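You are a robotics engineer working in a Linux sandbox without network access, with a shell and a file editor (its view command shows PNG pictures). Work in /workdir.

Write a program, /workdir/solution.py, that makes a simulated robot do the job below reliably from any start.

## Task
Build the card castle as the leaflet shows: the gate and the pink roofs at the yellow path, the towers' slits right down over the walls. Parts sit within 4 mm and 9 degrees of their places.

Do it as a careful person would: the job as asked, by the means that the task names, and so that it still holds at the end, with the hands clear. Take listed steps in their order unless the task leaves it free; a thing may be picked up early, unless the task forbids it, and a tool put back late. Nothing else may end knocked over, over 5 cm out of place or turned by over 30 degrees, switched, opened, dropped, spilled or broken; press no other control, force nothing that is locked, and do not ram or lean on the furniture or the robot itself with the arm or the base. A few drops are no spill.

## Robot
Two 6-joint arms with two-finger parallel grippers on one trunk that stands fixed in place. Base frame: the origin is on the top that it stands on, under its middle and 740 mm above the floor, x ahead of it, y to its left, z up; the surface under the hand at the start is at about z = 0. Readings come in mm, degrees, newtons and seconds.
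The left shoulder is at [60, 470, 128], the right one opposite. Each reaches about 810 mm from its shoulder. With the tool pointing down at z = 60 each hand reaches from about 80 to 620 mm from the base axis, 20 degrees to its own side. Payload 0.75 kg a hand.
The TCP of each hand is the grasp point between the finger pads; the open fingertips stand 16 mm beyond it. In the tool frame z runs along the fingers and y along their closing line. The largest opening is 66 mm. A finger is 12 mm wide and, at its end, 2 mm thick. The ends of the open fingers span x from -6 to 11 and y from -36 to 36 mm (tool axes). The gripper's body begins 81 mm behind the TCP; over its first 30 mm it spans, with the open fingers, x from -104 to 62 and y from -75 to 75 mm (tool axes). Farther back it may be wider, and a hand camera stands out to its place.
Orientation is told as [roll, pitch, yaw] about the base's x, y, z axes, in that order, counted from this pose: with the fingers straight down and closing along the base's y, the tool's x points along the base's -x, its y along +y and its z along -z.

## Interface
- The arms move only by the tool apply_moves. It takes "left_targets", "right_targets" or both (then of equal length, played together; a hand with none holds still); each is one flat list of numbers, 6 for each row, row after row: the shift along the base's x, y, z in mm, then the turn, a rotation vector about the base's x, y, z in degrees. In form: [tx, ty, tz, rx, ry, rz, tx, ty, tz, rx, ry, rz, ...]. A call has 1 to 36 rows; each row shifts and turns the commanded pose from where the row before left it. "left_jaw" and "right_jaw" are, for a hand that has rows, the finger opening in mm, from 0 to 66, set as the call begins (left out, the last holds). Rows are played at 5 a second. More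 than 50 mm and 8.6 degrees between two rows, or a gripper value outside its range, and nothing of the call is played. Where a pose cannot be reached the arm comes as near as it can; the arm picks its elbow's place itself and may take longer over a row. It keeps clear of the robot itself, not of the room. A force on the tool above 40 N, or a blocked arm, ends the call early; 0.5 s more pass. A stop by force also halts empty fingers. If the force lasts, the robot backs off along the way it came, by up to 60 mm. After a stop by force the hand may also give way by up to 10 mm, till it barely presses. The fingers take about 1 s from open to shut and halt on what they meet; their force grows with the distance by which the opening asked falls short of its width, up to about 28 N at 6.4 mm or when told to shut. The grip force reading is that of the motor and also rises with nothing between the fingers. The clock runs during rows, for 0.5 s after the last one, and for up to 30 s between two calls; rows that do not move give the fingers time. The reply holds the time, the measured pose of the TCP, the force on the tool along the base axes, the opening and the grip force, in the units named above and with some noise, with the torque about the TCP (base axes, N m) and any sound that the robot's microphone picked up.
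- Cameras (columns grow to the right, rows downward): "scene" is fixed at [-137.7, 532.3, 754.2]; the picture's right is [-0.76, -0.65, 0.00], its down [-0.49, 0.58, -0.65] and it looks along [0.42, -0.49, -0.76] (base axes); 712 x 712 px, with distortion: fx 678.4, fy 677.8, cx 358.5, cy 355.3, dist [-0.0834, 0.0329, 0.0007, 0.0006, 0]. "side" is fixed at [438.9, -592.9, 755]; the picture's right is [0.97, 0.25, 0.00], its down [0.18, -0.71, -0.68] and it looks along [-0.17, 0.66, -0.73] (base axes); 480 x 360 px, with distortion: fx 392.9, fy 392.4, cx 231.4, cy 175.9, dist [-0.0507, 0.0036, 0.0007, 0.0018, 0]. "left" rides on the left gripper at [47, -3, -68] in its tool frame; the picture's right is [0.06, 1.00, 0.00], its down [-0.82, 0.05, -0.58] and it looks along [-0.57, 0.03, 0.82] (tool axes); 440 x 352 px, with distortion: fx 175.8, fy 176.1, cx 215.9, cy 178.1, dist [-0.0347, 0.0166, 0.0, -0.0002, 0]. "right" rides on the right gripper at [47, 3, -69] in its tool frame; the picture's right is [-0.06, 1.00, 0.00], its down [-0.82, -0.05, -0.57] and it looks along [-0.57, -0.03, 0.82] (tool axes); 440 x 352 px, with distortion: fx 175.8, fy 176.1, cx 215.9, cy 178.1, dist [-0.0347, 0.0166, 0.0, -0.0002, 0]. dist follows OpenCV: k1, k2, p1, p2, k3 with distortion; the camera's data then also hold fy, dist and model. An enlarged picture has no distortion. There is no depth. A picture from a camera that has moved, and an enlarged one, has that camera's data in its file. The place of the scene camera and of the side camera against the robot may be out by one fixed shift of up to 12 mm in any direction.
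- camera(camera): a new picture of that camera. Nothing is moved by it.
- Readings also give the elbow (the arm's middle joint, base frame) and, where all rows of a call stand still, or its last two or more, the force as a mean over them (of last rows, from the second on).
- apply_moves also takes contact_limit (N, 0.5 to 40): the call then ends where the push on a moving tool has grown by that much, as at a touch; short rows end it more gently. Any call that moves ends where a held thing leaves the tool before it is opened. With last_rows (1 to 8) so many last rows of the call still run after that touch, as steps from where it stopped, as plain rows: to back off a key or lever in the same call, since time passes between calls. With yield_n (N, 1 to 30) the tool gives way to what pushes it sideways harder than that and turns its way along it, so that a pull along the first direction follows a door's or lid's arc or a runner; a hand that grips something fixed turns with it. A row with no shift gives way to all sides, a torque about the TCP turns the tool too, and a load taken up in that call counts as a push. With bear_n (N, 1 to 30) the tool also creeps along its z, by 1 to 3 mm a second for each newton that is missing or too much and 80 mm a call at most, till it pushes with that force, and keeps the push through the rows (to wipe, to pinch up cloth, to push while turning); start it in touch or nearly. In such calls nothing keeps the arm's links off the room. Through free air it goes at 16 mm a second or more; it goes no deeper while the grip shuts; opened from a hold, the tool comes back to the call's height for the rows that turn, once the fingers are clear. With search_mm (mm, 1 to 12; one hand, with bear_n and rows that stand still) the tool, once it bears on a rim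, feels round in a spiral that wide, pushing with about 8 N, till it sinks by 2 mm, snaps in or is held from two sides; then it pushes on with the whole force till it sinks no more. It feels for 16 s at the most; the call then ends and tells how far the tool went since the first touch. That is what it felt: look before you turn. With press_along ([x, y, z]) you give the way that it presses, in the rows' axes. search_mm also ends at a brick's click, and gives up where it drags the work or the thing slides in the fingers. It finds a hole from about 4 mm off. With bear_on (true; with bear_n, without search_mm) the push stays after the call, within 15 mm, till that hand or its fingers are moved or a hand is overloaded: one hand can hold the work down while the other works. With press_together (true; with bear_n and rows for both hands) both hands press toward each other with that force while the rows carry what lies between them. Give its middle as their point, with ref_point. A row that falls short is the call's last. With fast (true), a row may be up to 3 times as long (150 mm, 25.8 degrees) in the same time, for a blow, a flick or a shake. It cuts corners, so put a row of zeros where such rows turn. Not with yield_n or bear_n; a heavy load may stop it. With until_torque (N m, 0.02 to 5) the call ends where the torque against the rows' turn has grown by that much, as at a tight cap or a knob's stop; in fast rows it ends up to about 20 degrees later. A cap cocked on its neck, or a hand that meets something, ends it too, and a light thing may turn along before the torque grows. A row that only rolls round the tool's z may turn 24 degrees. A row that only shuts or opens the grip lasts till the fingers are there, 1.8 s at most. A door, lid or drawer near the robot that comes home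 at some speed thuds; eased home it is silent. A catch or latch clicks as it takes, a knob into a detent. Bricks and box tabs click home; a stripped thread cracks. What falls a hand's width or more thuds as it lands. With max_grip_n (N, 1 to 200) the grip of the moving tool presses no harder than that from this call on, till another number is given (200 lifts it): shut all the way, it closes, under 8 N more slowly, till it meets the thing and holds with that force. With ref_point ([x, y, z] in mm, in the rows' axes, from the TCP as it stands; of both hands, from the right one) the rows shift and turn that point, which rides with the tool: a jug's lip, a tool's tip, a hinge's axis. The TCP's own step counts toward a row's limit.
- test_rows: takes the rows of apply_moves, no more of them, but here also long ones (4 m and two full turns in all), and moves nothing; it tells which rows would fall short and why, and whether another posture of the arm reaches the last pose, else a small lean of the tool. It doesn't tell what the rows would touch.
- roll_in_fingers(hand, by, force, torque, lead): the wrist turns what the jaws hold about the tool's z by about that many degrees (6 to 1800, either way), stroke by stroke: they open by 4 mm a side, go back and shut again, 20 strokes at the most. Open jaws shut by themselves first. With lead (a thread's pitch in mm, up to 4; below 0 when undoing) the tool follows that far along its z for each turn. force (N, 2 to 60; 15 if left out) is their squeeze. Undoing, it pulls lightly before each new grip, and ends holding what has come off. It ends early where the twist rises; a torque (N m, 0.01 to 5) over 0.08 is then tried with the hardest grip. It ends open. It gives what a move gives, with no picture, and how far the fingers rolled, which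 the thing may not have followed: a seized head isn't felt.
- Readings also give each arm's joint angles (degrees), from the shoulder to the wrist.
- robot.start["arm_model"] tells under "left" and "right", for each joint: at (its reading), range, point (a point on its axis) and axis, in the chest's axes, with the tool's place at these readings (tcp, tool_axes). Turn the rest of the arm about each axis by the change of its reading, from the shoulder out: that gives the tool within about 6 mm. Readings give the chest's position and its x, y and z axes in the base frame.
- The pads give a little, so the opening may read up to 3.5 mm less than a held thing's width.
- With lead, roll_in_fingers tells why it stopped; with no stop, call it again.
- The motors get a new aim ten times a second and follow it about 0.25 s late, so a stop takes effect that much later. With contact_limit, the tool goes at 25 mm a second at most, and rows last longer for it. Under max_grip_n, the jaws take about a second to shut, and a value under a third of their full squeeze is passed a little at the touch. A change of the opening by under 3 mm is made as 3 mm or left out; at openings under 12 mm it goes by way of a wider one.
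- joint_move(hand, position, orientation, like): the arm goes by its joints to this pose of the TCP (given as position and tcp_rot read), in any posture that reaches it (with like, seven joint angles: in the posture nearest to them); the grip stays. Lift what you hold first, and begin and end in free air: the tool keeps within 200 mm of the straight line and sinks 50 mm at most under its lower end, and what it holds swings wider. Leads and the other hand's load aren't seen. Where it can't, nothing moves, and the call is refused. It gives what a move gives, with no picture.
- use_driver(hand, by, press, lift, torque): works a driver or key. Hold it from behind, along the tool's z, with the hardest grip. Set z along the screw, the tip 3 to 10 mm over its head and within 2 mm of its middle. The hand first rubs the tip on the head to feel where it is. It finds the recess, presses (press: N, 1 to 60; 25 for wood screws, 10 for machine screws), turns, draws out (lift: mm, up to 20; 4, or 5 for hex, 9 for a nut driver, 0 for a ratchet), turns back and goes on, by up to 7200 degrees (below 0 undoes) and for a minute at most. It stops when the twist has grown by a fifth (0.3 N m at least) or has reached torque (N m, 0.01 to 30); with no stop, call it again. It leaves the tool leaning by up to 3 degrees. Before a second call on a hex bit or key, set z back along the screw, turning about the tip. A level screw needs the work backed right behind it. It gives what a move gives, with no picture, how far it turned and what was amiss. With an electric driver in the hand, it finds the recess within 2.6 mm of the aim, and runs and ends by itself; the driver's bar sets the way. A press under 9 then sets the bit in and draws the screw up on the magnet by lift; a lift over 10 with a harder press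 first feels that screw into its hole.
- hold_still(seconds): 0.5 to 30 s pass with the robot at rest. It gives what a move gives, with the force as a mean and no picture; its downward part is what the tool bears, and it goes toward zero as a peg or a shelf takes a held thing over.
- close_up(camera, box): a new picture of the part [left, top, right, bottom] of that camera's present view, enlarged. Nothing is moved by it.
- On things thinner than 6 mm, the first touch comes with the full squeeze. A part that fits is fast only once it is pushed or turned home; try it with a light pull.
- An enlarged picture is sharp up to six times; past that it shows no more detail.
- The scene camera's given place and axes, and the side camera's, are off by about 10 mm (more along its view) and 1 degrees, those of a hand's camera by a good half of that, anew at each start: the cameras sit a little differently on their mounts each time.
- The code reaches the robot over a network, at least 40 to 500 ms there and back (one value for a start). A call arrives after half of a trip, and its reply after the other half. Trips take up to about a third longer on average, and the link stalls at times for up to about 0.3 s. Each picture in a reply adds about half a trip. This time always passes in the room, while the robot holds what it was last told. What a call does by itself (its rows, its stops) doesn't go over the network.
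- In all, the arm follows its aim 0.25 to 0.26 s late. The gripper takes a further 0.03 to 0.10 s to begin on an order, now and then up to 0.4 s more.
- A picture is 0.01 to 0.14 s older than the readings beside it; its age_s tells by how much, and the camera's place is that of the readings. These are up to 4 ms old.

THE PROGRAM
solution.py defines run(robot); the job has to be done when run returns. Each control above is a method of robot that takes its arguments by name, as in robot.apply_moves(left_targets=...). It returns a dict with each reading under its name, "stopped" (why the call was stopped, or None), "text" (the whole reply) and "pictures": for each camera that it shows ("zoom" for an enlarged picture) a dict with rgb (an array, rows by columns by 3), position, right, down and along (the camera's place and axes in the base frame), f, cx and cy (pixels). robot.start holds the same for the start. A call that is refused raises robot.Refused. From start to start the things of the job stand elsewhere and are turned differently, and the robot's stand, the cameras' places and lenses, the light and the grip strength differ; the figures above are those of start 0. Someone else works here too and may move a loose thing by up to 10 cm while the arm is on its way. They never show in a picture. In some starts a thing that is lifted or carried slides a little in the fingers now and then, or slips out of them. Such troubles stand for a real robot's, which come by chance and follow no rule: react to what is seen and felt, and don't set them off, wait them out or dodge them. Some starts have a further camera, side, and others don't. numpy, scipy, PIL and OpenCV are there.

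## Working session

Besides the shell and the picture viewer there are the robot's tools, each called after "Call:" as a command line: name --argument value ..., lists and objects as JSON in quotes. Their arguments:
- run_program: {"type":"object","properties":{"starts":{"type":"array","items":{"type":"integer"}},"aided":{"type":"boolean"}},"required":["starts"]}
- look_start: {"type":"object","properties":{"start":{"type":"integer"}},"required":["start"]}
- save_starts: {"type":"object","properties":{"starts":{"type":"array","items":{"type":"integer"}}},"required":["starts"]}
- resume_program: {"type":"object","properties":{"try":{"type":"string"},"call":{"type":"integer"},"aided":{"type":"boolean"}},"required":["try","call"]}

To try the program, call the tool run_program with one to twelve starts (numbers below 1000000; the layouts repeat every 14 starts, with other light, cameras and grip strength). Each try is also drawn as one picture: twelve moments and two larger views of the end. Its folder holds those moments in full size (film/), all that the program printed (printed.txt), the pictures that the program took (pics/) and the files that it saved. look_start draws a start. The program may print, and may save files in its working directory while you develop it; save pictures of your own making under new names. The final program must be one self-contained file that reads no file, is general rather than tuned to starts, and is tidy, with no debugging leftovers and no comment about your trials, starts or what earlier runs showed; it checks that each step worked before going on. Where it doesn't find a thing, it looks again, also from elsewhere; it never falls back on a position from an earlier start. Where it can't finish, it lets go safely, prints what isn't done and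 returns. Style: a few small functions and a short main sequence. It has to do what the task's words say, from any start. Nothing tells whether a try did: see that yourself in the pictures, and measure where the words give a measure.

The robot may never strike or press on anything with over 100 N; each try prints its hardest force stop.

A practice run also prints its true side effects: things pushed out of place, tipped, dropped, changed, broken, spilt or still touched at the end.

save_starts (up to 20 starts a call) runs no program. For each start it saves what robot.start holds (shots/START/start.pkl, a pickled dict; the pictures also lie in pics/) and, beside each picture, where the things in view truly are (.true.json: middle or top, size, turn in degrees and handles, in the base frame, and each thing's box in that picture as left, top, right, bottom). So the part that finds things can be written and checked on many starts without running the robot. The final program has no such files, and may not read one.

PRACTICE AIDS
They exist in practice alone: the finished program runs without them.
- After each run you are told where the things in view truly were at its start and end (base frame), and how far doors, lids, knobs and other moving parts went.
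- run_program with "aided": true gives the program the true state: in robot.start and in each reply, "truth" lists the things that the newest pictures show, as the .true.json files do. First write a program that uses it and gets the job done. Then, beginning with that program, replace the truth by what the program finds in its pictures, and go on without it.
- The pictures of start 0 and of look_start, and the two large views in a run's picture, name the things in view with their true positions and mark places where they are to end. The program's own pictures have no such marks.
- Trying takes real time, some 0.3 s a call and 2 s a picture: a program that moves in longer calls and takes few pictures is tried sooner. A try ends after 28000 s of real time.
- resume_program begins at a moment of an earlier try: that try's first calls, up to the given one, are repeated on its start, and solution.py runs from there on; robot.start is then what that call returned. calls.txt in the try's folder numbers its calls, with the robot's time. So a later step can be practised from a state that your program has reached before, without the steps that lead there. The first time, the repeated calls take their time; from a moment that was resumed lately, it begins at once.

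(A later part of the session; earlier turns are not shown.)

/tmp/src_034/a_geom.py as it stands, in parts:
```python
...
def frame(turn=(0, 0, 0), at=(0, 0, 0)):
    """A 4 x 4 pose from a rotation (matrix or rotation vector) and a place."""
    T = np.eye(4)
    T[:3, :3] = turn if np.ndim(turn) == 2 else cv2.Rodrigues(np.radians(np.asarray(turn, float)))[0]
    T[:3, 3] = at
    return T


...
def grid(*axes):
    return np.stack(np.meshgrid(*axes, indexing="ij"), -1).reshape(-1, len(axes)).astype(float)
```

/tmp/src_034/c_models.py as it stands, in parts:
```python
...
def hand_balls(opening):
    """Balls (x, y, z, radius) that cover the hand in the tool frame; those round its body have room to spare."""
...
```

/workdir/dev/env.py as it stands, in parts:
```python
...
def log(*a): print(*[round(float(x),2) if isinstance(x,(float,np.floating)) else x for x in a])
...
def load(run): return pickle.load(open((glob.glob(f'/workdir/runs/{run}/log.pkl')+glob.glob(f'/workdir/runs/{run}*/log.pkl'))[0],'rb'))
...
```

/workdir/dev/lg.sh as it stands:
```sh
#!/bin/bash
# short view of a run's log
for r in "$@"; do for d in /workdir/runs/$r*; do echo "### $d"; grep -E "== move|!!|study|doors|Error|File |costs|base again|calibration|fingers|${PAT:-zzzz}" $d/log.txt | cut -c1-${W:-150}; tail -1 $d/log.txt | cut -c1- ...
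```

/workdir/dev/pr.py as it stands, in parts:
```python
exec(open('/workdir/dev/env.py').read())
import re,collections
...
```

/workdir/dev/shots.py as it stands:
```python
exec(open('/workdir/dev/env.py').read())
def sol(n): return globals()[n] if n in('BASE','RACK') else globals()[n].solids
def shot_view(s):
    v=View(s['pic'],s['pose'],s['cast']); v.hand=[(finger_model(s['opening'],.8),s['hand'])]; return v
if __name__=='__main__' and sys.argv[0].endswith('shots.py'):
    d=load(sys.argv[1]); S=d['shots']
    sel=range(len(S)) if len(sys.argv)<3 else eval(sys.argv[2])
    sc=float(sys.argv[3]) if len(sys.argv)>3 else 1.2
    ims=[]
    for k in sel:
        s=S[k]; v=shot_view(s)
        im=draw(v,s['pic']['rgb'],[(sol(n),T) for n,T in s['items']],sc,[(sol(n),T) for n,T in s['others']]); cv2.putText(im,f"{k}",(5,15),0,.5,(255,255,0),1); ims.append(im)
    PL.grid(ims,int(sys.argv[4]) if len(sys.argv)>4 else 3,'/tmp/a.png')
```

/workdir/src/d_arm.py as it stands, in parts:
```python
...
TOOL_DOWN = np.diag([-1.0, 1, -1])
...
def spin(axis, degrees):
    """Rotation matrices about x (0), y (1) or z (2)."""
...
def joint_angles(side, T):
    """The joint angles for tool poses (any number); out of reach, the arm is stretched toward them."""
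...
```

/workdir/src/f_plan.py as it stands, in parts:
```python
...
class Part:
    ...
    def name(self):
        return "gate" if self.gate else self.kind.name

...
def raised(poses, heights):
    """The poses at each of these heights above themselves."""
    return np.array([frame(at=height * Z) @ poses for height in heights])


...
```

Call:
run_program --starts '[11,25,10,24]' --aided true

```text
start 11: the program ran to its end; ended at 1132 s after 915 calls; force stops 0; side effects: none; picture: runs/039_start11/film.png
truly, at the start (base frame, mm): castle base middle [173.0, -42.0, 10.0], turned 85.0 degrees; gate wall middle [38.0, 201.0, 38.0], turned -90.0 degrees; slit tower middle [190.0, 285.0, 54.0], turned 29.0 degrees; pink tower roof middle [7.0, -256.0, 39.0], turned -172.0 degrees; castle wall middle [83.0, 202.0, 38.0], turned -90.0 degrees; slit tower middle [204.0, 160.0, 54.0], turned 110.0 degrees; pink tower roof middle [104.0, -298.0, 39.0], turned 89.0 degrees; castle wall middle [128.0, 202.0, 38.0], turned -90.0 degrees; slit tower middle [212.0, -204.0, 54.0], turned -147.0 degrees; blue tower roof middle [2.0, -330.0, 39.0], turned 5.0 degrees; castle wall middle [-7.0, 201.0, 38.0], turned -90.0 degrees; slit tower middle [168.0, -290.0, 54.0], turned -5.0 degrees; blue tower roof middle [105.0, -212.0, 39.0], turned 89.0 degrees; coin chute middle [330.0, -695.0, 46.0], turned -180.0 degrees; tower board middle [104.0, -255.0, 3.0], turned -91.0 degrees; wall board middle [108.0, 202.0, 10.0], turned -90.0 degrees
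truly, at the end (base frame, mm): castle base middle [173.0, -42.0, 10.0], turned 85.0 degrees; gate wall middle [237.0, -47.0, 44.0], turned -95.0 degrees; slit tower middle [113.0, 28.0, 60.0], turned -95.0 degrees; pink tower roof middle [242.0, 17.0, 130.0], turned 162.0 degrees; castle wall middle [108.0, -36.0, 44.0], turned -95.0 degrees; slit tower middle [243.0, 17.0, 60.0], turned 176.0 degrees; pink tower roof middle [231.0, -112.0, 130.0], turned 91.0 degrees; castle wall middle [179.0, 23.0, 44.0], turned -5.0 degrees; slit tower middle [232.0, -112.0, 60.0], turned 86.0 degrees; blue tower roof middle [113.0, 28.0, 130.0], turned -49.0 degrees; castle wall middle [168.0, -107.0, 44.0], turned -5.0 degrees; slit tower middle [102.0, -101.0, 60.0], turned -5.0 degrees; blue tower roof middle [102.0, -101.0, 130.0], turned 69.0 degrees; castle leaflet middle [422.0, -80.0, 133.0], turned -86.0 degrees; tower board middle [104.0, -255.0, 3.0], turned -91.0 degrees; wall board middle [108.0, 202.0, 10.0], turned -90.0 degrees
Looking again: stopped in row 4 (right hand): the held thing left the tool; the commanded pose is now the measured one.
Looking again: stopped in row 4 (right hand): the held thing left the tool; the commanded pose is now the measured one.
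The castle is built.

start 25: the program ran to its end; ended at 1533 s after 825 calls; force stops 0; side effects: none; picture: runs/039_start25/film.png
truly, at the start (base frame, mm): castle base middle [173.0, -42.0, 10.0], turned 85.0 degrees; gate wall middle [38.0, 201.0, 38.0], turned -90.0 degrees; slit tower middle [190.0, 285.0, 54.0], turned 29.0 degrees; pink tower roof middle [7.0, -256.0, 39.0], turned -172.0 degrees; castle wall middle [83.0, 201.0, 38.0], turned -90.0 degrees; slit tower middle [204.0, 159.0, 54.0], turned 110.0 degrees; pink tower roof middle [104.0, -298.0, 39.0], turned 89.0 degrees; castle wall middle [128.0, 202.0, 38.0], turned -90.0 degrees; slit tower middle [212.0, -204.0, 54.0], turned -147.0 degrees; blue tower roof middle [2.0, -330.0, 39.0], turned 5.0 degrees; castle wall middle [-7.0, 201.0, 38.0], turned -90.0 degrees; slit tower middle [168.0, -290.0, 54.0], turned -5.0 degrees; blue tower roof middle [105.0, -212.0, 39.0], turned 89.0 degrees; coin chute middle [330.0, -695.0, 46.0], turned 180.0 degrees; tower board middle [104.0, -255.0, 3.0], turned -91.0 degrees; castle leaflet middle [422.0, -80.0, 133.0], turned -86.0 degrees
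truly, at the end (base frame, mm): castle base middle [173.0, -42.0, 10.0], turned 85.0 degrees; gate wall middle [237.0, -48.0, 44.0], turned -95.0 degrees; slit tower middle [113.0, 28.0, 60.0], turned -95.0 degrees; pink tower roof middle [213.0, -278.0, 39.0], turned 134.0 degrees; castle wall middle [108.0, -36.0, 44.0], turned -95.0 degrees; slit tower middle [243.0, 17.0, 60.0], turned 176.0 degrees; pink tower roof middle [305.0, -453.0, 33.0], turned 175.0 degrees; castle wall middle [179.0, 22.0, 44.0], turned -5.0 degrees; slit tower middle [232.0, -112.0, 60.0], turned 86.0 degrees; blue tower roof middle [2.0, -330.0, 39.0], turned 5.0 degrees; castle wall middle [166.0, -107.0, 44.0], turned -5.0 degrees; slit tower middle [102.0, -102.0, 60.0], turned -4.0 degrees; blue tower roof middle [103.0, -102.0, 130.0], turned 108.0 degrees; coin chute middle [330.0, -695.0, 46.0], turned 180.0 degrees; tower board middle [104.0, -255.0, 3.0], turned -91.0 degrees; wall board middle [108.0, 202.0, 10.0], turned -90.0 degrees
Looking again: a blue roof isn't where it was.
Looking again: no blue roof can be taken.
Looking again: no blue roof can be taken.
Looking again: no blue roof can be taken.
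Not done: 1 x blue roof, 2 x pink roof

start 10: the program ran to its end; ended at 1298 s after 842 calls; force stops 0; side effects: none; picture: runs/039_start10/film.png
truly, at the start (base frame, mm): castle base middle [184.0, -7.0, 10.0], turned -91.0 degrees; gate wall middle [87.0, 215.0, 38.0], turned -94.0 degrees; slit tower middle [236.0, 273.0, 54.0], turned 144.0 degrees; pink tower roof middle [0.0, -174.0, 36.0], turned -8.0 degrees; castle wall middle [132.0, 211.0, 38.0], turned -94.0 degrees; slit tower middle [217.0, 152.0, 54.0], turned -13.0 degrees; pink tower roof middle [145.0, -345.0, 39.0], turned -26.0 degrees; castle wall middle [177.0, 208.0, 38.0], turned -94.0 degrees; slit tower middle [224.0, -122.0, 31.0], turned 7.0 degrees; blue tower roof middle [14.0, -282.0, 39.0], turned 0.0 degrees; castle wall middle [42.0, 218.0, 38.0], turned -94.0 degrees; slit tower middle [226.0, -305.0, 54.0], turned -118.0 degrees; blue tower roof middle [148.0, -222.0, 39.0], turned 85.0 degrees; castle leaflet middle [461.0, -93.0, 133.0], turned -96.0 degrees; tower board middle [144.0, -264.0, 3.0], turned -95.0 degrees; wall board middle [157.0, 210.0, 10.0], turned -94.0 degrees
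truly, at the end (base frame, mm): castle base middle [184.0, -7.0, 10.0], turned -92.0 degrees; gate wall middle [118.0, -5.0, 44.0], turned -91.0 degrees; slit tower middle [121.0, 60.0, 60.0], turned -92.0 degrees; pink tower roof middle [121.0, 59.0, 130.0], turned -48.0 degrees; castle wall middle [186.0, 58.0, 44.0], turned -1.0 degrees; slit tower middle [117.0, -70.0, 60.0], turned -2.0 degrees; pink tower roof middle [117.0, -70.0, 130.0], turned -54.0 degrees; castle wall middle [248.0, -9.0, 44.0], turned -91.0 degrees; slit tower middle [250.0, 56.0, 60.0], turned 177.0 degrees; blue tower roof middle [251.0, 56.0, 130.0], turned -59.0 degrees; castle wall middle [183.0, -72.0, 44.0], turned -1.0 degrees; slit tower middle [247.0, -73.0, 60.0], turned 89.0 degrees; blue tower roof middle [247.0, -73.0, 130.0], turned 81.0 degrees; castle leaflet middle [461.0, -93.0, 133.0], turned -96.0 degrees; wall board middle [157.0, 210.0, 10.0], turned -94.0 degrees; tower board middle [144.0, -264.0, 3.0], turned -95.0 degrees
Looking again: a blue roof isn't where it was.
Looking again: out of reach.
The castle is built.

start 24: the program ran to its end; ended at 1347 s after 831 calls; force stops 0; side effects: none; picture: runs/039_start24/film.png
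truly, at the start (base frame, mm): castle base middle [184.0, -7.0, 10.0], turned -92.0 degrees; gate wall middle [87.0, 215.0, 38.0], turned -94.0 degrees; slit tower middle [236.0, 273.0, 54.0], turned 144.0 degrees; pink tower roof middle [0.0, -174.0, 36.0], turned -9.0 degrees; castle wall middle [132.0, 211.0, 38.0], turned -94.0 degrees; slit tower middle [217.0, 152.0, 54.0], turned -13.0 degrees; pink tower roof middle [145.0, -345.0, 39.0], turned -26.0 degrees; castle wall middle [177.0, 208.0, 38.0], turned -94.0 degrees; slit tower middle [224.0, -122.0, 31.0], turned 7.0 degrees; blue tower roof middle [14.0, -282.0, 39.0], turned 0.0 degrees; castle wall middle [42.0, 218.0, 38.0], turned -94.0 degrees; slit tower middle [225.0, -305.0, 54.0], turned -118.0 degrees; blue tower roof middle [148.0, -222.0, 39.0], turned 85.0 degrees; tower board middle [144.0, -264.0, 3.0], turned -95.0 degrees; coin chute middle [330.0, -695.0, 46.0], turned 180.0 degrees; wall board middle [157.0, 210.0, 10.0], turned -94.0 degrees
truly, at the end (base frame, mm): castle base middle [184.0, -7.0, 10.0], turned -92.0 degrees; gate wall middle [119.0, -6.0, 44.0], turned -91.0 degrees; slit tower middle [251.0, 56.0, 60.0], turned 178.0 degrees; pink tower roof middle [121.0, 59.0, 130.0], turned -23.0 degrees; castle wall middle [185.0, 58.0, 44.0], turned -1.0 degrees; slit tower middle [247.0, -73.0, 60.0], turned 88.0 degrees; pink tower roof middle [118.0, -70.0, 130.0], turned -54.0 degrees; castle wall middle [249.0, -8.0, 44.0], turned -91.0 degrees; slit tower middle [121.0, 60.0, 60.0], turned -92.0 degrees; blue tower roof middle [251.0, 56.0, 130.0], turned -65.0 degrees; castle wall middle [182.0, -72.0, 44.0], turned -1.0 degrees; slit tower middle [117.0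, -70.0, 60.0], turned -1.0 degrees; blue tower roof middle [247.0, -73.0, 130.0], turned 86.0 degrees; castle leaflet middle [461.0, -93.0, 133.0], turned -96.0 degrees; wall board middle [157.0, 210.0, 10.0], turned -94.0 degrees; tower board middle [144.0, -264.0, 3.0], turned -95.0 degrees
Looking again: out of reach.
The castle is built.
```

```bash
cd /workdir; PAT='gripped|barred' W=150 dev/lg.sh 039_start11 039_start25 | awk '/###/{p=0;print} /move blue/{p=1} p' | grep -v costs; for r in 039_start10 039_start24; do grep -n -B9 -A1 TROUBLE runs/$r/log.txt | cut -c1-150; done
```

```text
### /workdir/runs/039_start11
  400 == move blue roof [ 102. -211.   40.] 11 [ 101. -101.  100.] right 0.77 -35.0 535
  404 gripped 50.6 5.5 [ 0.47  0.2   1.53 -0.04 -0.37 -0.12]
  420 == move blue roof [  -2. -327.   41.] 10 [110.  27.  97.] right 12.69 -55.0 580
  425 gripped 27.7 5.6 [ 0.63  1.65  1.3   0.07 -0.23 -0.2 ]
  425 !! TROUBLE stopped in row 4 (right hand): the held thing left the tool; the commanded pose is now the measured one 591
  449 base again [ 2.44  2.89  1.77  0.12 -0.1  -0.1 ] 0.86
  453 study blue roof [  -2. -326.   41.] [ 1.95  1.36  0.75 -0.    0.9  -3.46] 0.89 #453 #454 #455
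  453 barred [([   3., -324.,   66.])]
  454 == move blue roof [  -2. -326.   41.] 10 [113.  30.  98.] right 17.51 -55.0 653
  460 gripped 26.6 4.9 [0.71 0.76 0.24 0.13 0.19 0.08]
  461 !! TROUBLE stopped in row 4 (right hand): the held thing left the tool; the commanded pose is now the measured one 665
  485 base again [ 0.49  0.87 -0.24  0.11 -0.04  0.06] 0.9
  489 study blue roof [  -2. -326.   41.] [ 0.87  1.48  0.42  0.14  0.91 -2.28] 0.89 #479 #480 #481
  490 == move blue roof [  -2. -326.   41.] 10 [113.  30.  99.] right 20.65 -55.0 725
  496 gripped 27.2 5.9 [ 1.    0.86  1.07 -0.07  0.05  0.04]
  548 == move pink roof [  99. -296.   41.] 8 [ 230. -113.  100.] right 0.09 -20.0 830
  554 gripped 50.5 5.9 [ 0.72 -0.08  1.13  0.21 -0.07 -0.03]
  573 == move pink roof [   3. -253.   40.] 9 [239.  17.  98.] right 1.63 -45.0 874
  578 gripped 50.9 3.9 [-0.31 -1.4   0.94 -0.12  0.21  0.11]
  599    built gate 0 [ 0.08  0.22  0.2  -0.16  0.27 -0.29] ([237.0, -47.0, 44.0], -95.0, 0)
### /workdir/runs/039_start25
  458 == move blue roof [ 102. -211.   41.] 11 [ 101. -105.   99.] right 0.71 -35.0 552
  460 !! TROUBLE a blue roof isn't where it was 554
  487 base again [ 0.39  4.26 -0.35 -0.01 -0.   -0.05] 0.82
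  500 == move blue roof [ 155. -204.   41.] 11 [ 101. -101.   99.] right 0.8 -35.0 608
  505 gripped 50.2 5.6 [ 0.58  0.64  2.05 -0.02  0.   -0.06]
  521 barred [([   5., -323.,   63.])]
  522 barred [([   4., -325.,   65.])]
  562 == move pink roof [   5. -253.   40.] None [ 210. -276.    6.] right 3.53 -40.0 649
  568 gripped 50.8 5.1 [-0.06 -0.39  0.85 -0.22 -0.32  0.2 ]
  582 study pink roof [ 210. -278.   42.] [ 0.1  -1.91  3.38 -0.51  0.04  3.54] 0.82 #462 #463 #464
  613 == move pink roof [ 100. -297.   40.] None [ 300. -456.    0.] right 0.8 -20.0 680
  621 gripped 50.2 5.8 [ 0.15  1.21  1.64 -0.01 -0.02 -0.11]
  637 study pink roof [ 300. -454.   37.] [ 0.45  1.19  4.65 -0.89 -0.32 -4.16] 0.87 #469 #470 #471
  637 barred [([   5., -323.,   30.])]
  638 barred [([   7., -324.,   62.])]
  639 barred [([   5., -324.,   64.])]
  648 !! TROUBLE no blue roof can be taken 718
  684 base again [ 0.    3.87 -0.69 -0.09 -0.07  0.05] 0.85
  694 !! TROUBLE no blue roof can be taken 769
  731 base again [ 0.62  3.86 -0.71 -0.01 -0.   -0.18] 0.84
  740 !! TROUBLE no blue roof can be taken 821
  740 !! TROUBLE no blue roof can be taken 821
542-  510 refit wall [ 0.01 -0.03  0.    0.04 -0.01  0.02] 0.83 [43] #379 #380
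543-  510    built wall 2 [ 0.05 -0.1   0.03  0.11  0.1   0.14] ([248.0, -9.0, 44.0], -91.0, 0)
544-  510 refit wall [-0.6  -0.13  0.53 -0.59  0.14  0.43] 0.89 [121] #381 #382
545-  510    built wall 1 [ 0.01  0.27  0.22 -0.44 -0.29  0.27] ([183.0, -72.0, 44.0], -2.0, 0)
546-  510 refit gate [ 0.31 -0.03 -0.07 -0.01 -0.45 -0.66] 0.53 [46] #383 #384
547-  510    built gate 0 [-0.11  0.06  0.02  0.15 -0.12  0.03] ([118.0, -5.0, 44.0], -91.0, 0)
548-  511 costs [(([ 143., -224.]), [(0.0), (0.1)]), (([  10., -283.]), [(1.3), (1.3)])]
549-  511 == move blue roof [ 143. -224.   40.] 10 [244. -77.  98.] right 0.01 -20.0 558
550-  514 refit blue roof [0. 0. 0. 0. 0. 0.] 0.0 [0] #385
551:  514 !! TROUBLE a blue roof isn't where it was 560
552-  517 base [-0.   -0.13  0.4  -0.03  0.    0.03] 0.76 164 #386
--
743-  618    built wall 1 [-0.1   0.21  0.17 -0.4  -0.28  0.32] ([183.0, -72.0, 44.0], -1.0, 0)
744-  619 refit gate [ 0.01  0.01 -0.01 -0.01 -0.   -0.04] 0.54 [49] #533 #534
745-  619    built gate 0 [-0.08  0.04  0.06  0.16 -0.08  0.08] ([118.0, -5.0, 44.0], -91.0, 0)
746-  619 costs [(([  -5., -175.]), [(13.5)])]
747-  619 == move pink roof [  -5. -175.   38.] 8 [120.  58. 100.] right 13.49 -60.0 730
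748-  621 refit pink roof [ 0.42  0.78 -0.5   2.21 -0.2   1.24] 1.0 [59] #535
749-  621 refit pink roof [-0.05 -0.74 -0.27 -1.01 -1.99 -0.36] 0.83 [122] #536
750-  624 gripped 31.3 4.8 [ 0.28  0.03  2.03  0.46 -0.02  0.02]
751-  625 refit pink roof [-0.05 -0.91  0.33 -0.18 -0.09 -0.08] 0.84 [126] #537
752:  627 !! TROUBLE out of reach 744
753-  637 refit pink roof [ 0.02 -0.03 -0.11 -0.09 -0.03  0.02] 0.85 [125] #538
732-  577    built wall 2 [-0.01 -0.    0.02 -0.19 -0.05 -0.06] ([249.0, -8.0, 44.0], -91.0, 0)
733-  577 refit wall [-0.02 -0.07 -0.01 -0.11  0.08 -0.01] 0.81 [101] #528 #529
734-  577    built wall 1 [-0.16  0.13  0.33 -0.28 -0.24  0.28] ([182.0, -72.0, 44.0], -1.0, 0)
735-  577 refit gate [ 0.1  -0.   -0.06  0.06  0.08  0.01] 0.58 [48] #530 #531
736-  577    built gate 0 [ 0.09  0.1   0.03 -0.07  0.21  0.03] ([119.0, -6.0, 44.0], -91.0, 0)
737-  577 costs [(([  -5., -176.]), [(12.9)])]
738-  578 == move pink roof [  -5. -176.   37.] 8 [119.  58.  99.] right 12.91 -60.0 692
739-  581 refit pink roof [0.29 0.42 0.19 1.49 0.35 0.65] 0.89 [63] #532
740-  583 refit pink roof [ 0.86 -0.41  0.66 -1.6  -4.24  1.  ] 0.81 [133] #533
741:  584 !! TROUBLE out of reach 700
742-  586 base [-0.05 -0.15 -0.09 -0.11  0.04  0.03] 0.82 173 #534
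```

```bash
cd /workdir; cat > /tmp/q5.py <<'E'
exec(open('/workdir/dev/env.py').read())
def room(T,jaw):
    B=hand_balls(jaw); C=B[:,:3]@np.swapaxes(T[:,:3,:3],1,2)+T[:,None,:3,3]-[60,-470,0]
    fing=np.arange(len(B))>=len(B)-54
    rad=np.hypot(C[...,0],C[...,1]); z=C[...,2]; az=np.arctan2(C[...,1],C[...,0])
    def cyl(R,zt):
        a,b=rad-R,z-zt
        return np.where((a>0)&(b>0),np.hypot(a,b),np.maximum(a,b))
    return (np.minimum(cyl(114-2.3*np.cos(az)-2.4*np.sin(az),88.3),cyl(70,129))-B[:,3]+18*~fing).min(1), (z-B[:,3]-6)[:,~fing].min(1), (z-B[:,3]-6)[:,fing].min(1)
for jaw in (66,58):
  for tilt in (0,10,20,28):
    rows=[]
    for sg in (1,-1):
      G=grid(np.arange(0,360,5),np.arange(-70,71,5))
      T=np.array([frame(spin(2,t)@spin(0,sg*tilt)@spin(1,l)@TOOL_DOWN,[2,-330,6+14])@frame(at=[-3.5,0,-12]) for t,l in G])
      H=raised(T,(0,20,40,55)); q=joint_angles(-1,H); q[...,0]*=-1
      lee=np.minimum(q-[-76.5,-90,28,-150,15,-173],[64,68,165,150,124,173]-q).min(-1).min(0)
      rb=np.min([room(h,jaw)[0] for h in H],axis=0); _,rt,rf=room(T,jaw)
      m=np.min([rb,3*lee,rt+3],axis=0)
      rows+=[(m[i].round(),sg*tilt,*G[i],rb[i].round(),lee[i].round(),rt[i].round(),rf[i].round(1),int(q[0,i,2])) for i in np.argsort(-m)[:4]]
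    print(jaw,*[tuple(float(x) for x in r) for r in sorted(rows,reverse=True)[:4]],sep='\n   ')
E
OMP_NUM_THREADS=1 python3 /tmp/q5.py
```

```text
66
   (1.0, 0.0, 220.0, -55.0, 1.0, 3.0, 6.0, 7.7, 140.0)
   (1.0, 0.0, 220.0, -55.0, 1.0, 3.0, 6.0, 7.7, 140.0)
   (0.0, 0.0, 225.0, -55.0, 4.0, 0.0, 6.0, 7.7, 138.0)
   (0.0, 0.0, 225.0, -55.0, 4.0, 0.0, 6.0, 7.7, 138.0)
66
   (2.0, 10.0, 215.0, -55.0, 2.0, 2.0, 6.0, 1.9, 139.0)
   (1.0, 10.0, 50.0, 50.0, 4.0, 1.0, -2.0, 1.9, 140.0)
   (1.0, 10.0, 50.0, 45.0, 2.0, 0.0, 11.0, 2.0, 142.0)
   (1.0, -10.0, 35.0, 50.0, 1.0, 1.0, -2.0, 1.9, 139.0)
66
   (4.0, 20.0, 210.0, -55.0, 4.0, 1.0, 6.0, -3.6, 137.0)
   (4.0, 20.0, 55.0, 45.0, 4.0, 3.0, 8.0, -3.5, 142.0)
   (2.0, 20.0, 60.0, 40.0, 6.0, 1.0, 21.0, -3.4, 143.0)
   (2.0, 20.0, 60.0, 35.0, 2.0, 1.0, 33.0, -3.3, 146.0)
66
   (10.0, -28.0, 245.0, -40.0, 10.0, 3.0, 28.0, -7.5, 144.0)
   (10.0, -28.0, 240.0, -50.0, 10.0, 4.0, 13.0, -7.6, 140.0)
   (9.0, 28.0, 65.0, 40.0, 10.0, 3.0, 17.0, -7.5, 143.0)
   (8.0, 28.0, 60.0, 45.0, 8.0, 5.0, 6.0, -7.5, 142.0)
58
   (4.0, 0.0, 220.0, -55.0, 4.0, 3.0, 6.0, 7.7, 140.0)
   (4.0, 0.0, 220.0, -55.0, 4.0, 3.0, 6.0, 7.7, 140.0)
   (3.0, 0.0, 220.0, -50.0, 3.0, 1.0, 16.0, 7.7, 141.0)
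   (3.0, 0.0, 220.0, -50.0, 3.0, 1.0, 16.0, 7.7, 141.0)
58
   (5.0, 10.0, 215.0, -55.0, 6.0, 2.0, 6.0, 2.6, 139.0)
   (3.0, 10.0, 210.0, -55.0, 3.0, 5.0, 6.0, 2.6, 140.0)
   (2.0, 10.0, 210.0, -50.0, 2.0, 2.0, 15.0, 2.6, 142.0)
   (1.0, 10.0, 50.0, 45.0, 4.0, 0.0, 11.0, 2.7, 142.0)
58
   (6.0, 20.0, 55.0, 45.0, 6.0, 3.0, 8.0, -2.1, 142.0)
   (4.0, 20.0, 210.0, -55.0, 7.0, 1.0, 6.0, -2.2, 137.0)
   (4.0, 20.0, 205.0, -50.0, 5.0, 1.0, 14.0, -2.2, 140.0)
   (4.0, 20.0, 205.0, -55.0, 4.0, 4.0, 6.0, -2.2, 139.0)
58
   (12.0, -28.0, 240.0, -50.0, 12.0, 4.0, 13.0, -5.7, 140.0)
   (10.0, -28.0, 245.0, -40.0, 11.0, 3.0, 28.0, -5.6, 144.0)
   (9.0, 28.0, 65.0, 40.0, 11.0, 3.0, 17.0, -5.6, 143.0)
   (9.0, 28.0, 60.0, 45.0, 9.0, 5.0, 6.0, -5.7, 142.0)
```

```bash
cd /workdir; cat > dev/oor.py <<'E'
exec(open('/workdir/dev/env.py').read())
import re
for run in sys.argv[1:]:
  for f in sorted(glob.glob(f'/workdir/runs/{run}*/log.pkl')):
    d=pickle.load(open(f,'rb'))
    for k,(n,kw,r) in enumerate(d['rec']):
        if n=='apply_moves' and ('out of reach' in r['text'] or r['stopped']):
            h='left' if 'left_targets' in kw else 'right'
            print(f.split('/')[-2],k,h,len(kw[h+'_targets'])//6,r[h+'_position'],r[h+'_joint angles'],r[h+'_gripper_width'],'|',r['stopped'] or [l for l in r['text'].split('\n') if 'out of reach' in l][0][:200])
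E
python3 dev/oor.py 039 034 032 | cut -c1-330
```

```text
039_start10 743 right 19 [-6.7, -170.2, 183.1] [76.9, -15.9, 0.0, 125.8, 45.1, 69.9, -99.8] 31.3 | right hand out of reach, approached as far as the arm can: row 4 (row 4: the arm would meet the robot's body; short by 9.0 mm and 0.0 degrees)
039_start10 748 right 9 [205.2, -282.7, 68.6] [23.3, 16.6, 0.0, 123.2, 34.9, 91.8, -152.9] 20.9 | stopped in row 9 (right hand): the held thing left the tool; the commanded pose is now the measured one
039_start11 590 right 7 [2.4, -325.9, 63.2] [75.9, 4.2, 0.0, 139.5, 27.2, 85.3, -160.1] 17.3 | stopped in row 4 (right hand): the held thing left the tool; the commanded pose is now the measured one
039_start11 664 right 7 [3.7, -324.2, 64.8] [74.2, 3.2, 0.0, 140.1, 28.2, 85.0, -158.7] 15.6 | stopped in row 4 (right hand): the held thing left the tool; the commanded pose is now the measured one
039_start24 699 right 4 [-4.1, -166.5, 74.6] [76.6, -1.5, 0.0, 134.8, 52.7, 56.7, -121.3] 42.5 | right hand out of reach, approached as far as the arm can: row 1 (row 1: the arm would meet the robot's body; short by 4.0 mm and 0.0 degrees)
039_start24 703 right 14 [-3.6, -163.8, 80.5] [76.7, -2.0, 0.0, 134.0, 52.1, 57.2, -120.6] 50.5 | right hand out of reach, approached as far as the arm can: row 1 (row 1: the arm would meet the robot's body; short by 6.0 mm and 1.0 degrees)
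034_start10 179 left 4 [128.3, -1.0, 91.2] [68.2, 38.1, 0.0, 67.6, 34.2, 94.0, -117.7] 18.8 | stopped in row 4 (left hand): the held thing left the tool; the commanded pose is now the measured one
034_start11 665 right 19 [6.0, -325.2, 83.1] [74.9, 0.3, 0.0, 138.5, 26.8, 89.5, -158.0] 66.0 | right hand out of reach, approached as far as the arm can: row 19 (row 19: the arm would meet the robot's body; short by 6.0 mm and 0.0 degrees)
032_start2 593 right 6 [40.6, -325.7, 76.6] [74.5, -1.0, 0.0, 136.3, 16.6, 88.2, -157.8] 65.9 | right hand out of reach, approached as far as the arm can: row 2 (row 2: the arm would meet the robot's body; short by 4.0 mm and 0.0 degrees)
032_start7 609 left 3 [-20.0, 272.6, 41.1] [69.6, -6.8, 0.0, 155.0, 57.2, 58.7, -167.0] 63.0 | left hand out of reach, approached as far as the arm can: row 1 (row 1: the arm would meet the robot's body; short by 3.0 mm and 1.0 degrees)
```

```bash
cd /workdir; sed -n 385,408p runs/034_start5/log.txt | cut -c1-150; python3 dev/shots.py 034_start5 "[268,281,282,285]" 1.2
```

```text
  856   insert 72 [-0.34  1.    5.18  0.42 -0.28  0.31] 3
  857 base [0. 0. 0. 0. 0. 0.] 0.0 0 #263
  858 refit tower [ 0.    0.01  0.01 -0.01 -0.01 -0.06] 0.89 [155] #264
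  858   insert 67 [ 0.08  1.27  2.03  0.41 -0.06  0.07] 1
  859 base [0. 0. 0. 0. 0. 0.] 0.0 0 #265
  860 refit tower [-0.01 -0.03 -0.02 -0.03  0.01  0.02] 0.89 [155] #266
  860   insert 62 [ 1.45  1.42  0.17  0.01 -0.23 -0.11] 2
  861 base [0. 0. 0. 0. 0. 0.] 0.0 0 #267
  861 refit tower [-0.02 -0.01 -0.01  0.04  0.02  0.06] 0.89 [155] #268
  861   insert 58 [-0.41 -1.98 -0.46 -0.47 -0.13  0.23] 1
  863 base [0. 0. 0. 0. 0. 0.] 0.0 0 #269
  863 refit tower [-0.01  0.01  0.    0.07  0.05  0.01] 0.89 [155] #270
  863   insert 54 [ 0.57  1.25  2.21  0.19  0.1  -0.18] 1
  865 base [0. 0. 0. 0. 0. 0.] 0.0 0 #271
  865 refit tower [-0.   -0.02 -0.    0.02  0.03  0.01] 0.9 [156] #272
  865   insert 51 [-0.27  0.85  0.61  0.15  0.24 -0.1 ] 2
  867 base [0. 0. 0. 0. 0. 0.] 0.0 0 #273
  867 refit tower [-0.01 -0.    0.    0.02  0.02  0.01] 0.89 [155] #274
  867   insert 48 [-0.05  0.06  0.62 -0.03 -0.32 -0.02] 2
  870 base [0. 0. 0. 0. 0. 0.] 0.0 0 #275
  870 refit tower [ 0.1  -0.1   0.03  0.   -0.02 -0.01] 0.89 [153] #276
  870   insert 44 [ 0.31 -2.11 -3.02 -0.82 -0.21  0.02] 5
  872 base [0. 0. 0. 0. 0. 0.] 0.0 0 #277
  873 refit tower [ 1.63 -1.5   2.17  1.17 -0.39 -0.52] 0.55 [93] #278
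```

View /tmp/a.png

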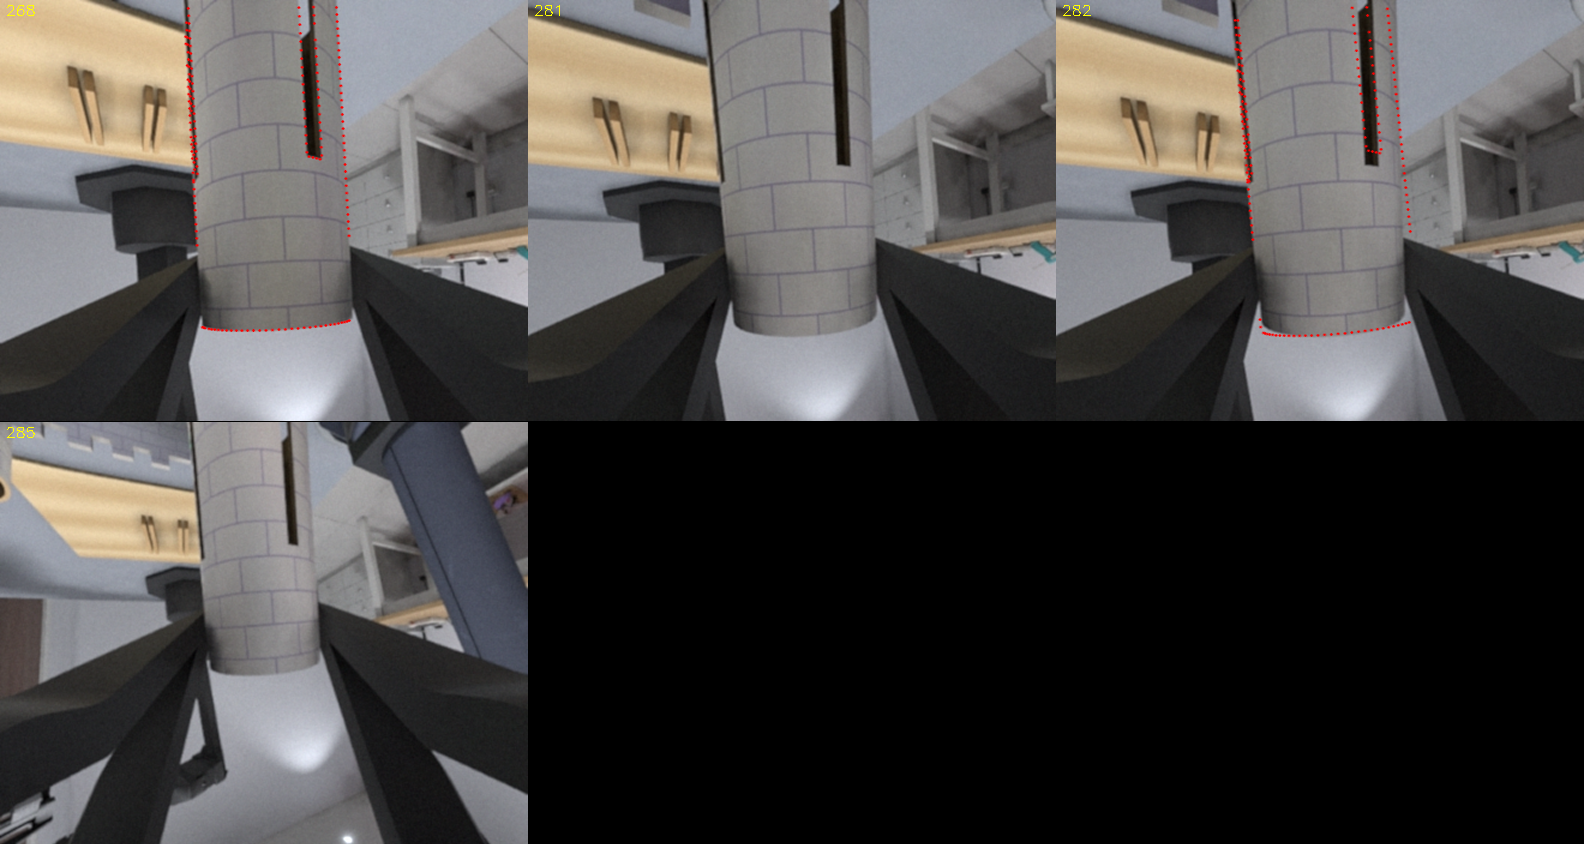

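```bash
cd /workdir; cat > dev/mv.py <<'E'
import sys,glob,re,collections
rows=collections.defaultdict(list)
for run in sys.argv[1:]:
  for f in sorted(glob.glob(f'/workdir/runs/{run}*/log.txt')):
    for blk in open(f).read().split('== move ')[1:]:
        head=blk.split('\n')[0]; name=head.split(' [')[0]; w=head.split(); lean=round(float(w[-2]))
        if 'None' in head: name+=' aside'
        tries=blk.count(' offset '); tr=re.findall(r'TROUBLE ([^\d\n]*)',blk)
        base=re.findall(r' base \[[^\]]*\] ([\d.]+) (\d+)',blk.split('   built')[0]); seen=sum(float(a)>.5 and int(b)>40 for a,b in base)/max(1,len(base))
        rows[name.replace('gate','wall').replace('blue ','').replace('pink ',''),lean].append((tries,tr[:1],seen,f.split('/')[-2]))
for k in sorted(rows):
    v=rows[k]; print(k,len(v),'retries',sum(max(0,x[0]-1) for x in v),'base seen %.2f'%(sum(x[2] for x in v)/len(v)),[(x[1][0][:24],x[3][:3]+x[3][9:]) for x in v if x[1]])
E
python3 dev/mv.py 031 032 034 039 | cut -c1-250
```

```text
('roof', -60) 5 retries 1 base seen 1.00 [('out of reach ', '03910'), ('out of reach ', '03924')]
('roof', -55) 5 retries 2 base seen 1.00 [('out of reach ', '03411'), ('stopped in row ', '03911'), ('stopped in row ', '03911')]
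('roof', -50) 2 retries 0 base seen 1.00 []
('roof', -45) 16 retries 0 base seen 1.00 [('out of reach ', '0322')]
('roof', -40) 12 retries 1 base seen 1.00 []
('roof', -35) 17 retries 2 base seen 1.00 [("a blue roof isn't where ", '03925')]
('roof', -30) 12 retries 0 base seen 1.00 [("a pink roof isn't where ", '0343')]
('roof', -25) 4 retries 0 base seen 1.00 []
('roof', -20) 16 retries 0 base seen 1.00 [("a blue roof isn't where ", '0329'), ("a blue roof isn't where ", '03910')]
('roof aside', -65) 1 retries 0 base seen 0.00 []
('roof aside', -40) 3 retries 0 base seen 0.33 [('no blue roof can be take', '03211')]
('roof aside', -20) 3 retries 0 base seen 0.33 [('no blue roof can be take', '03925')]
('tower', -60) 2 retries 1 base seen 0.76 []
('tower', -55) 3 retries 0 base seen 0.34 [("the castle isn't where i", '0345')]
('tower', -50) 2 retries 1 base seen 0.46 [('the tower sits badly in ', '0315')]
('tower', -45) 1 retries 0 base seen 0.22 []
('tower', -40) 5 retries 1 base seen 0.53 []
('tower', -35) 17 retries 0 base seen 0.95 []
('tower', -30) 14 retries 0 base seen 1.00 []
('tower', -25) 8 retries 2 base seen 1.00 []
('tower', -20) 39 retries 6 base seen 1.00 [('the tower sits badly in ', '03110'), ('not all that is built si', '0315')]
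('tower aside', -135) 3 retries 0 base seen 0.67 [('out of reach ', '0327'), ("the tower didn't stay wh", '0327')]
('tower aside', -105) 3 retries 0 base seen 0.00 []
('tower aside', -75) 6 retries 0 base seen 0.00 []
('tower aside', -40) 2 retries 0 base seen 0.00 []
('tower aside', -35) 1 retries 0 base seen 0.00 []
('tower aside', -30) 4 retries 0 base seen 0.00 []
('tower aside', -25) 1 retries 0 base seen 0.00 []
('wall', -45) 9 retries 0 base seen 1.00 [('the wall sits badly in t', '0312')]
('wall', -40) 23 retries 0 base seen 1.00 [('stopped in row ', '03410')]
('wall', -35) 11 retries 0 base seen 1.00 []
('wall', -30) 14 retries 0 base seen 1.00 [('not all that is built si', '0317'), ("a wall isn't where it wa", '0327')]
('wall', -25) 10 retries 0 base seen 1.00 []
('wall', -20) 17 retries 0 base seen 1.00 []
('wall', -15) 4 retries 0 base seen 1.00 []
('wall', -10) 4 retries 0 base seen 1.00 []
('wall', -5) 4 retries 0 base seen 1.00 []
```

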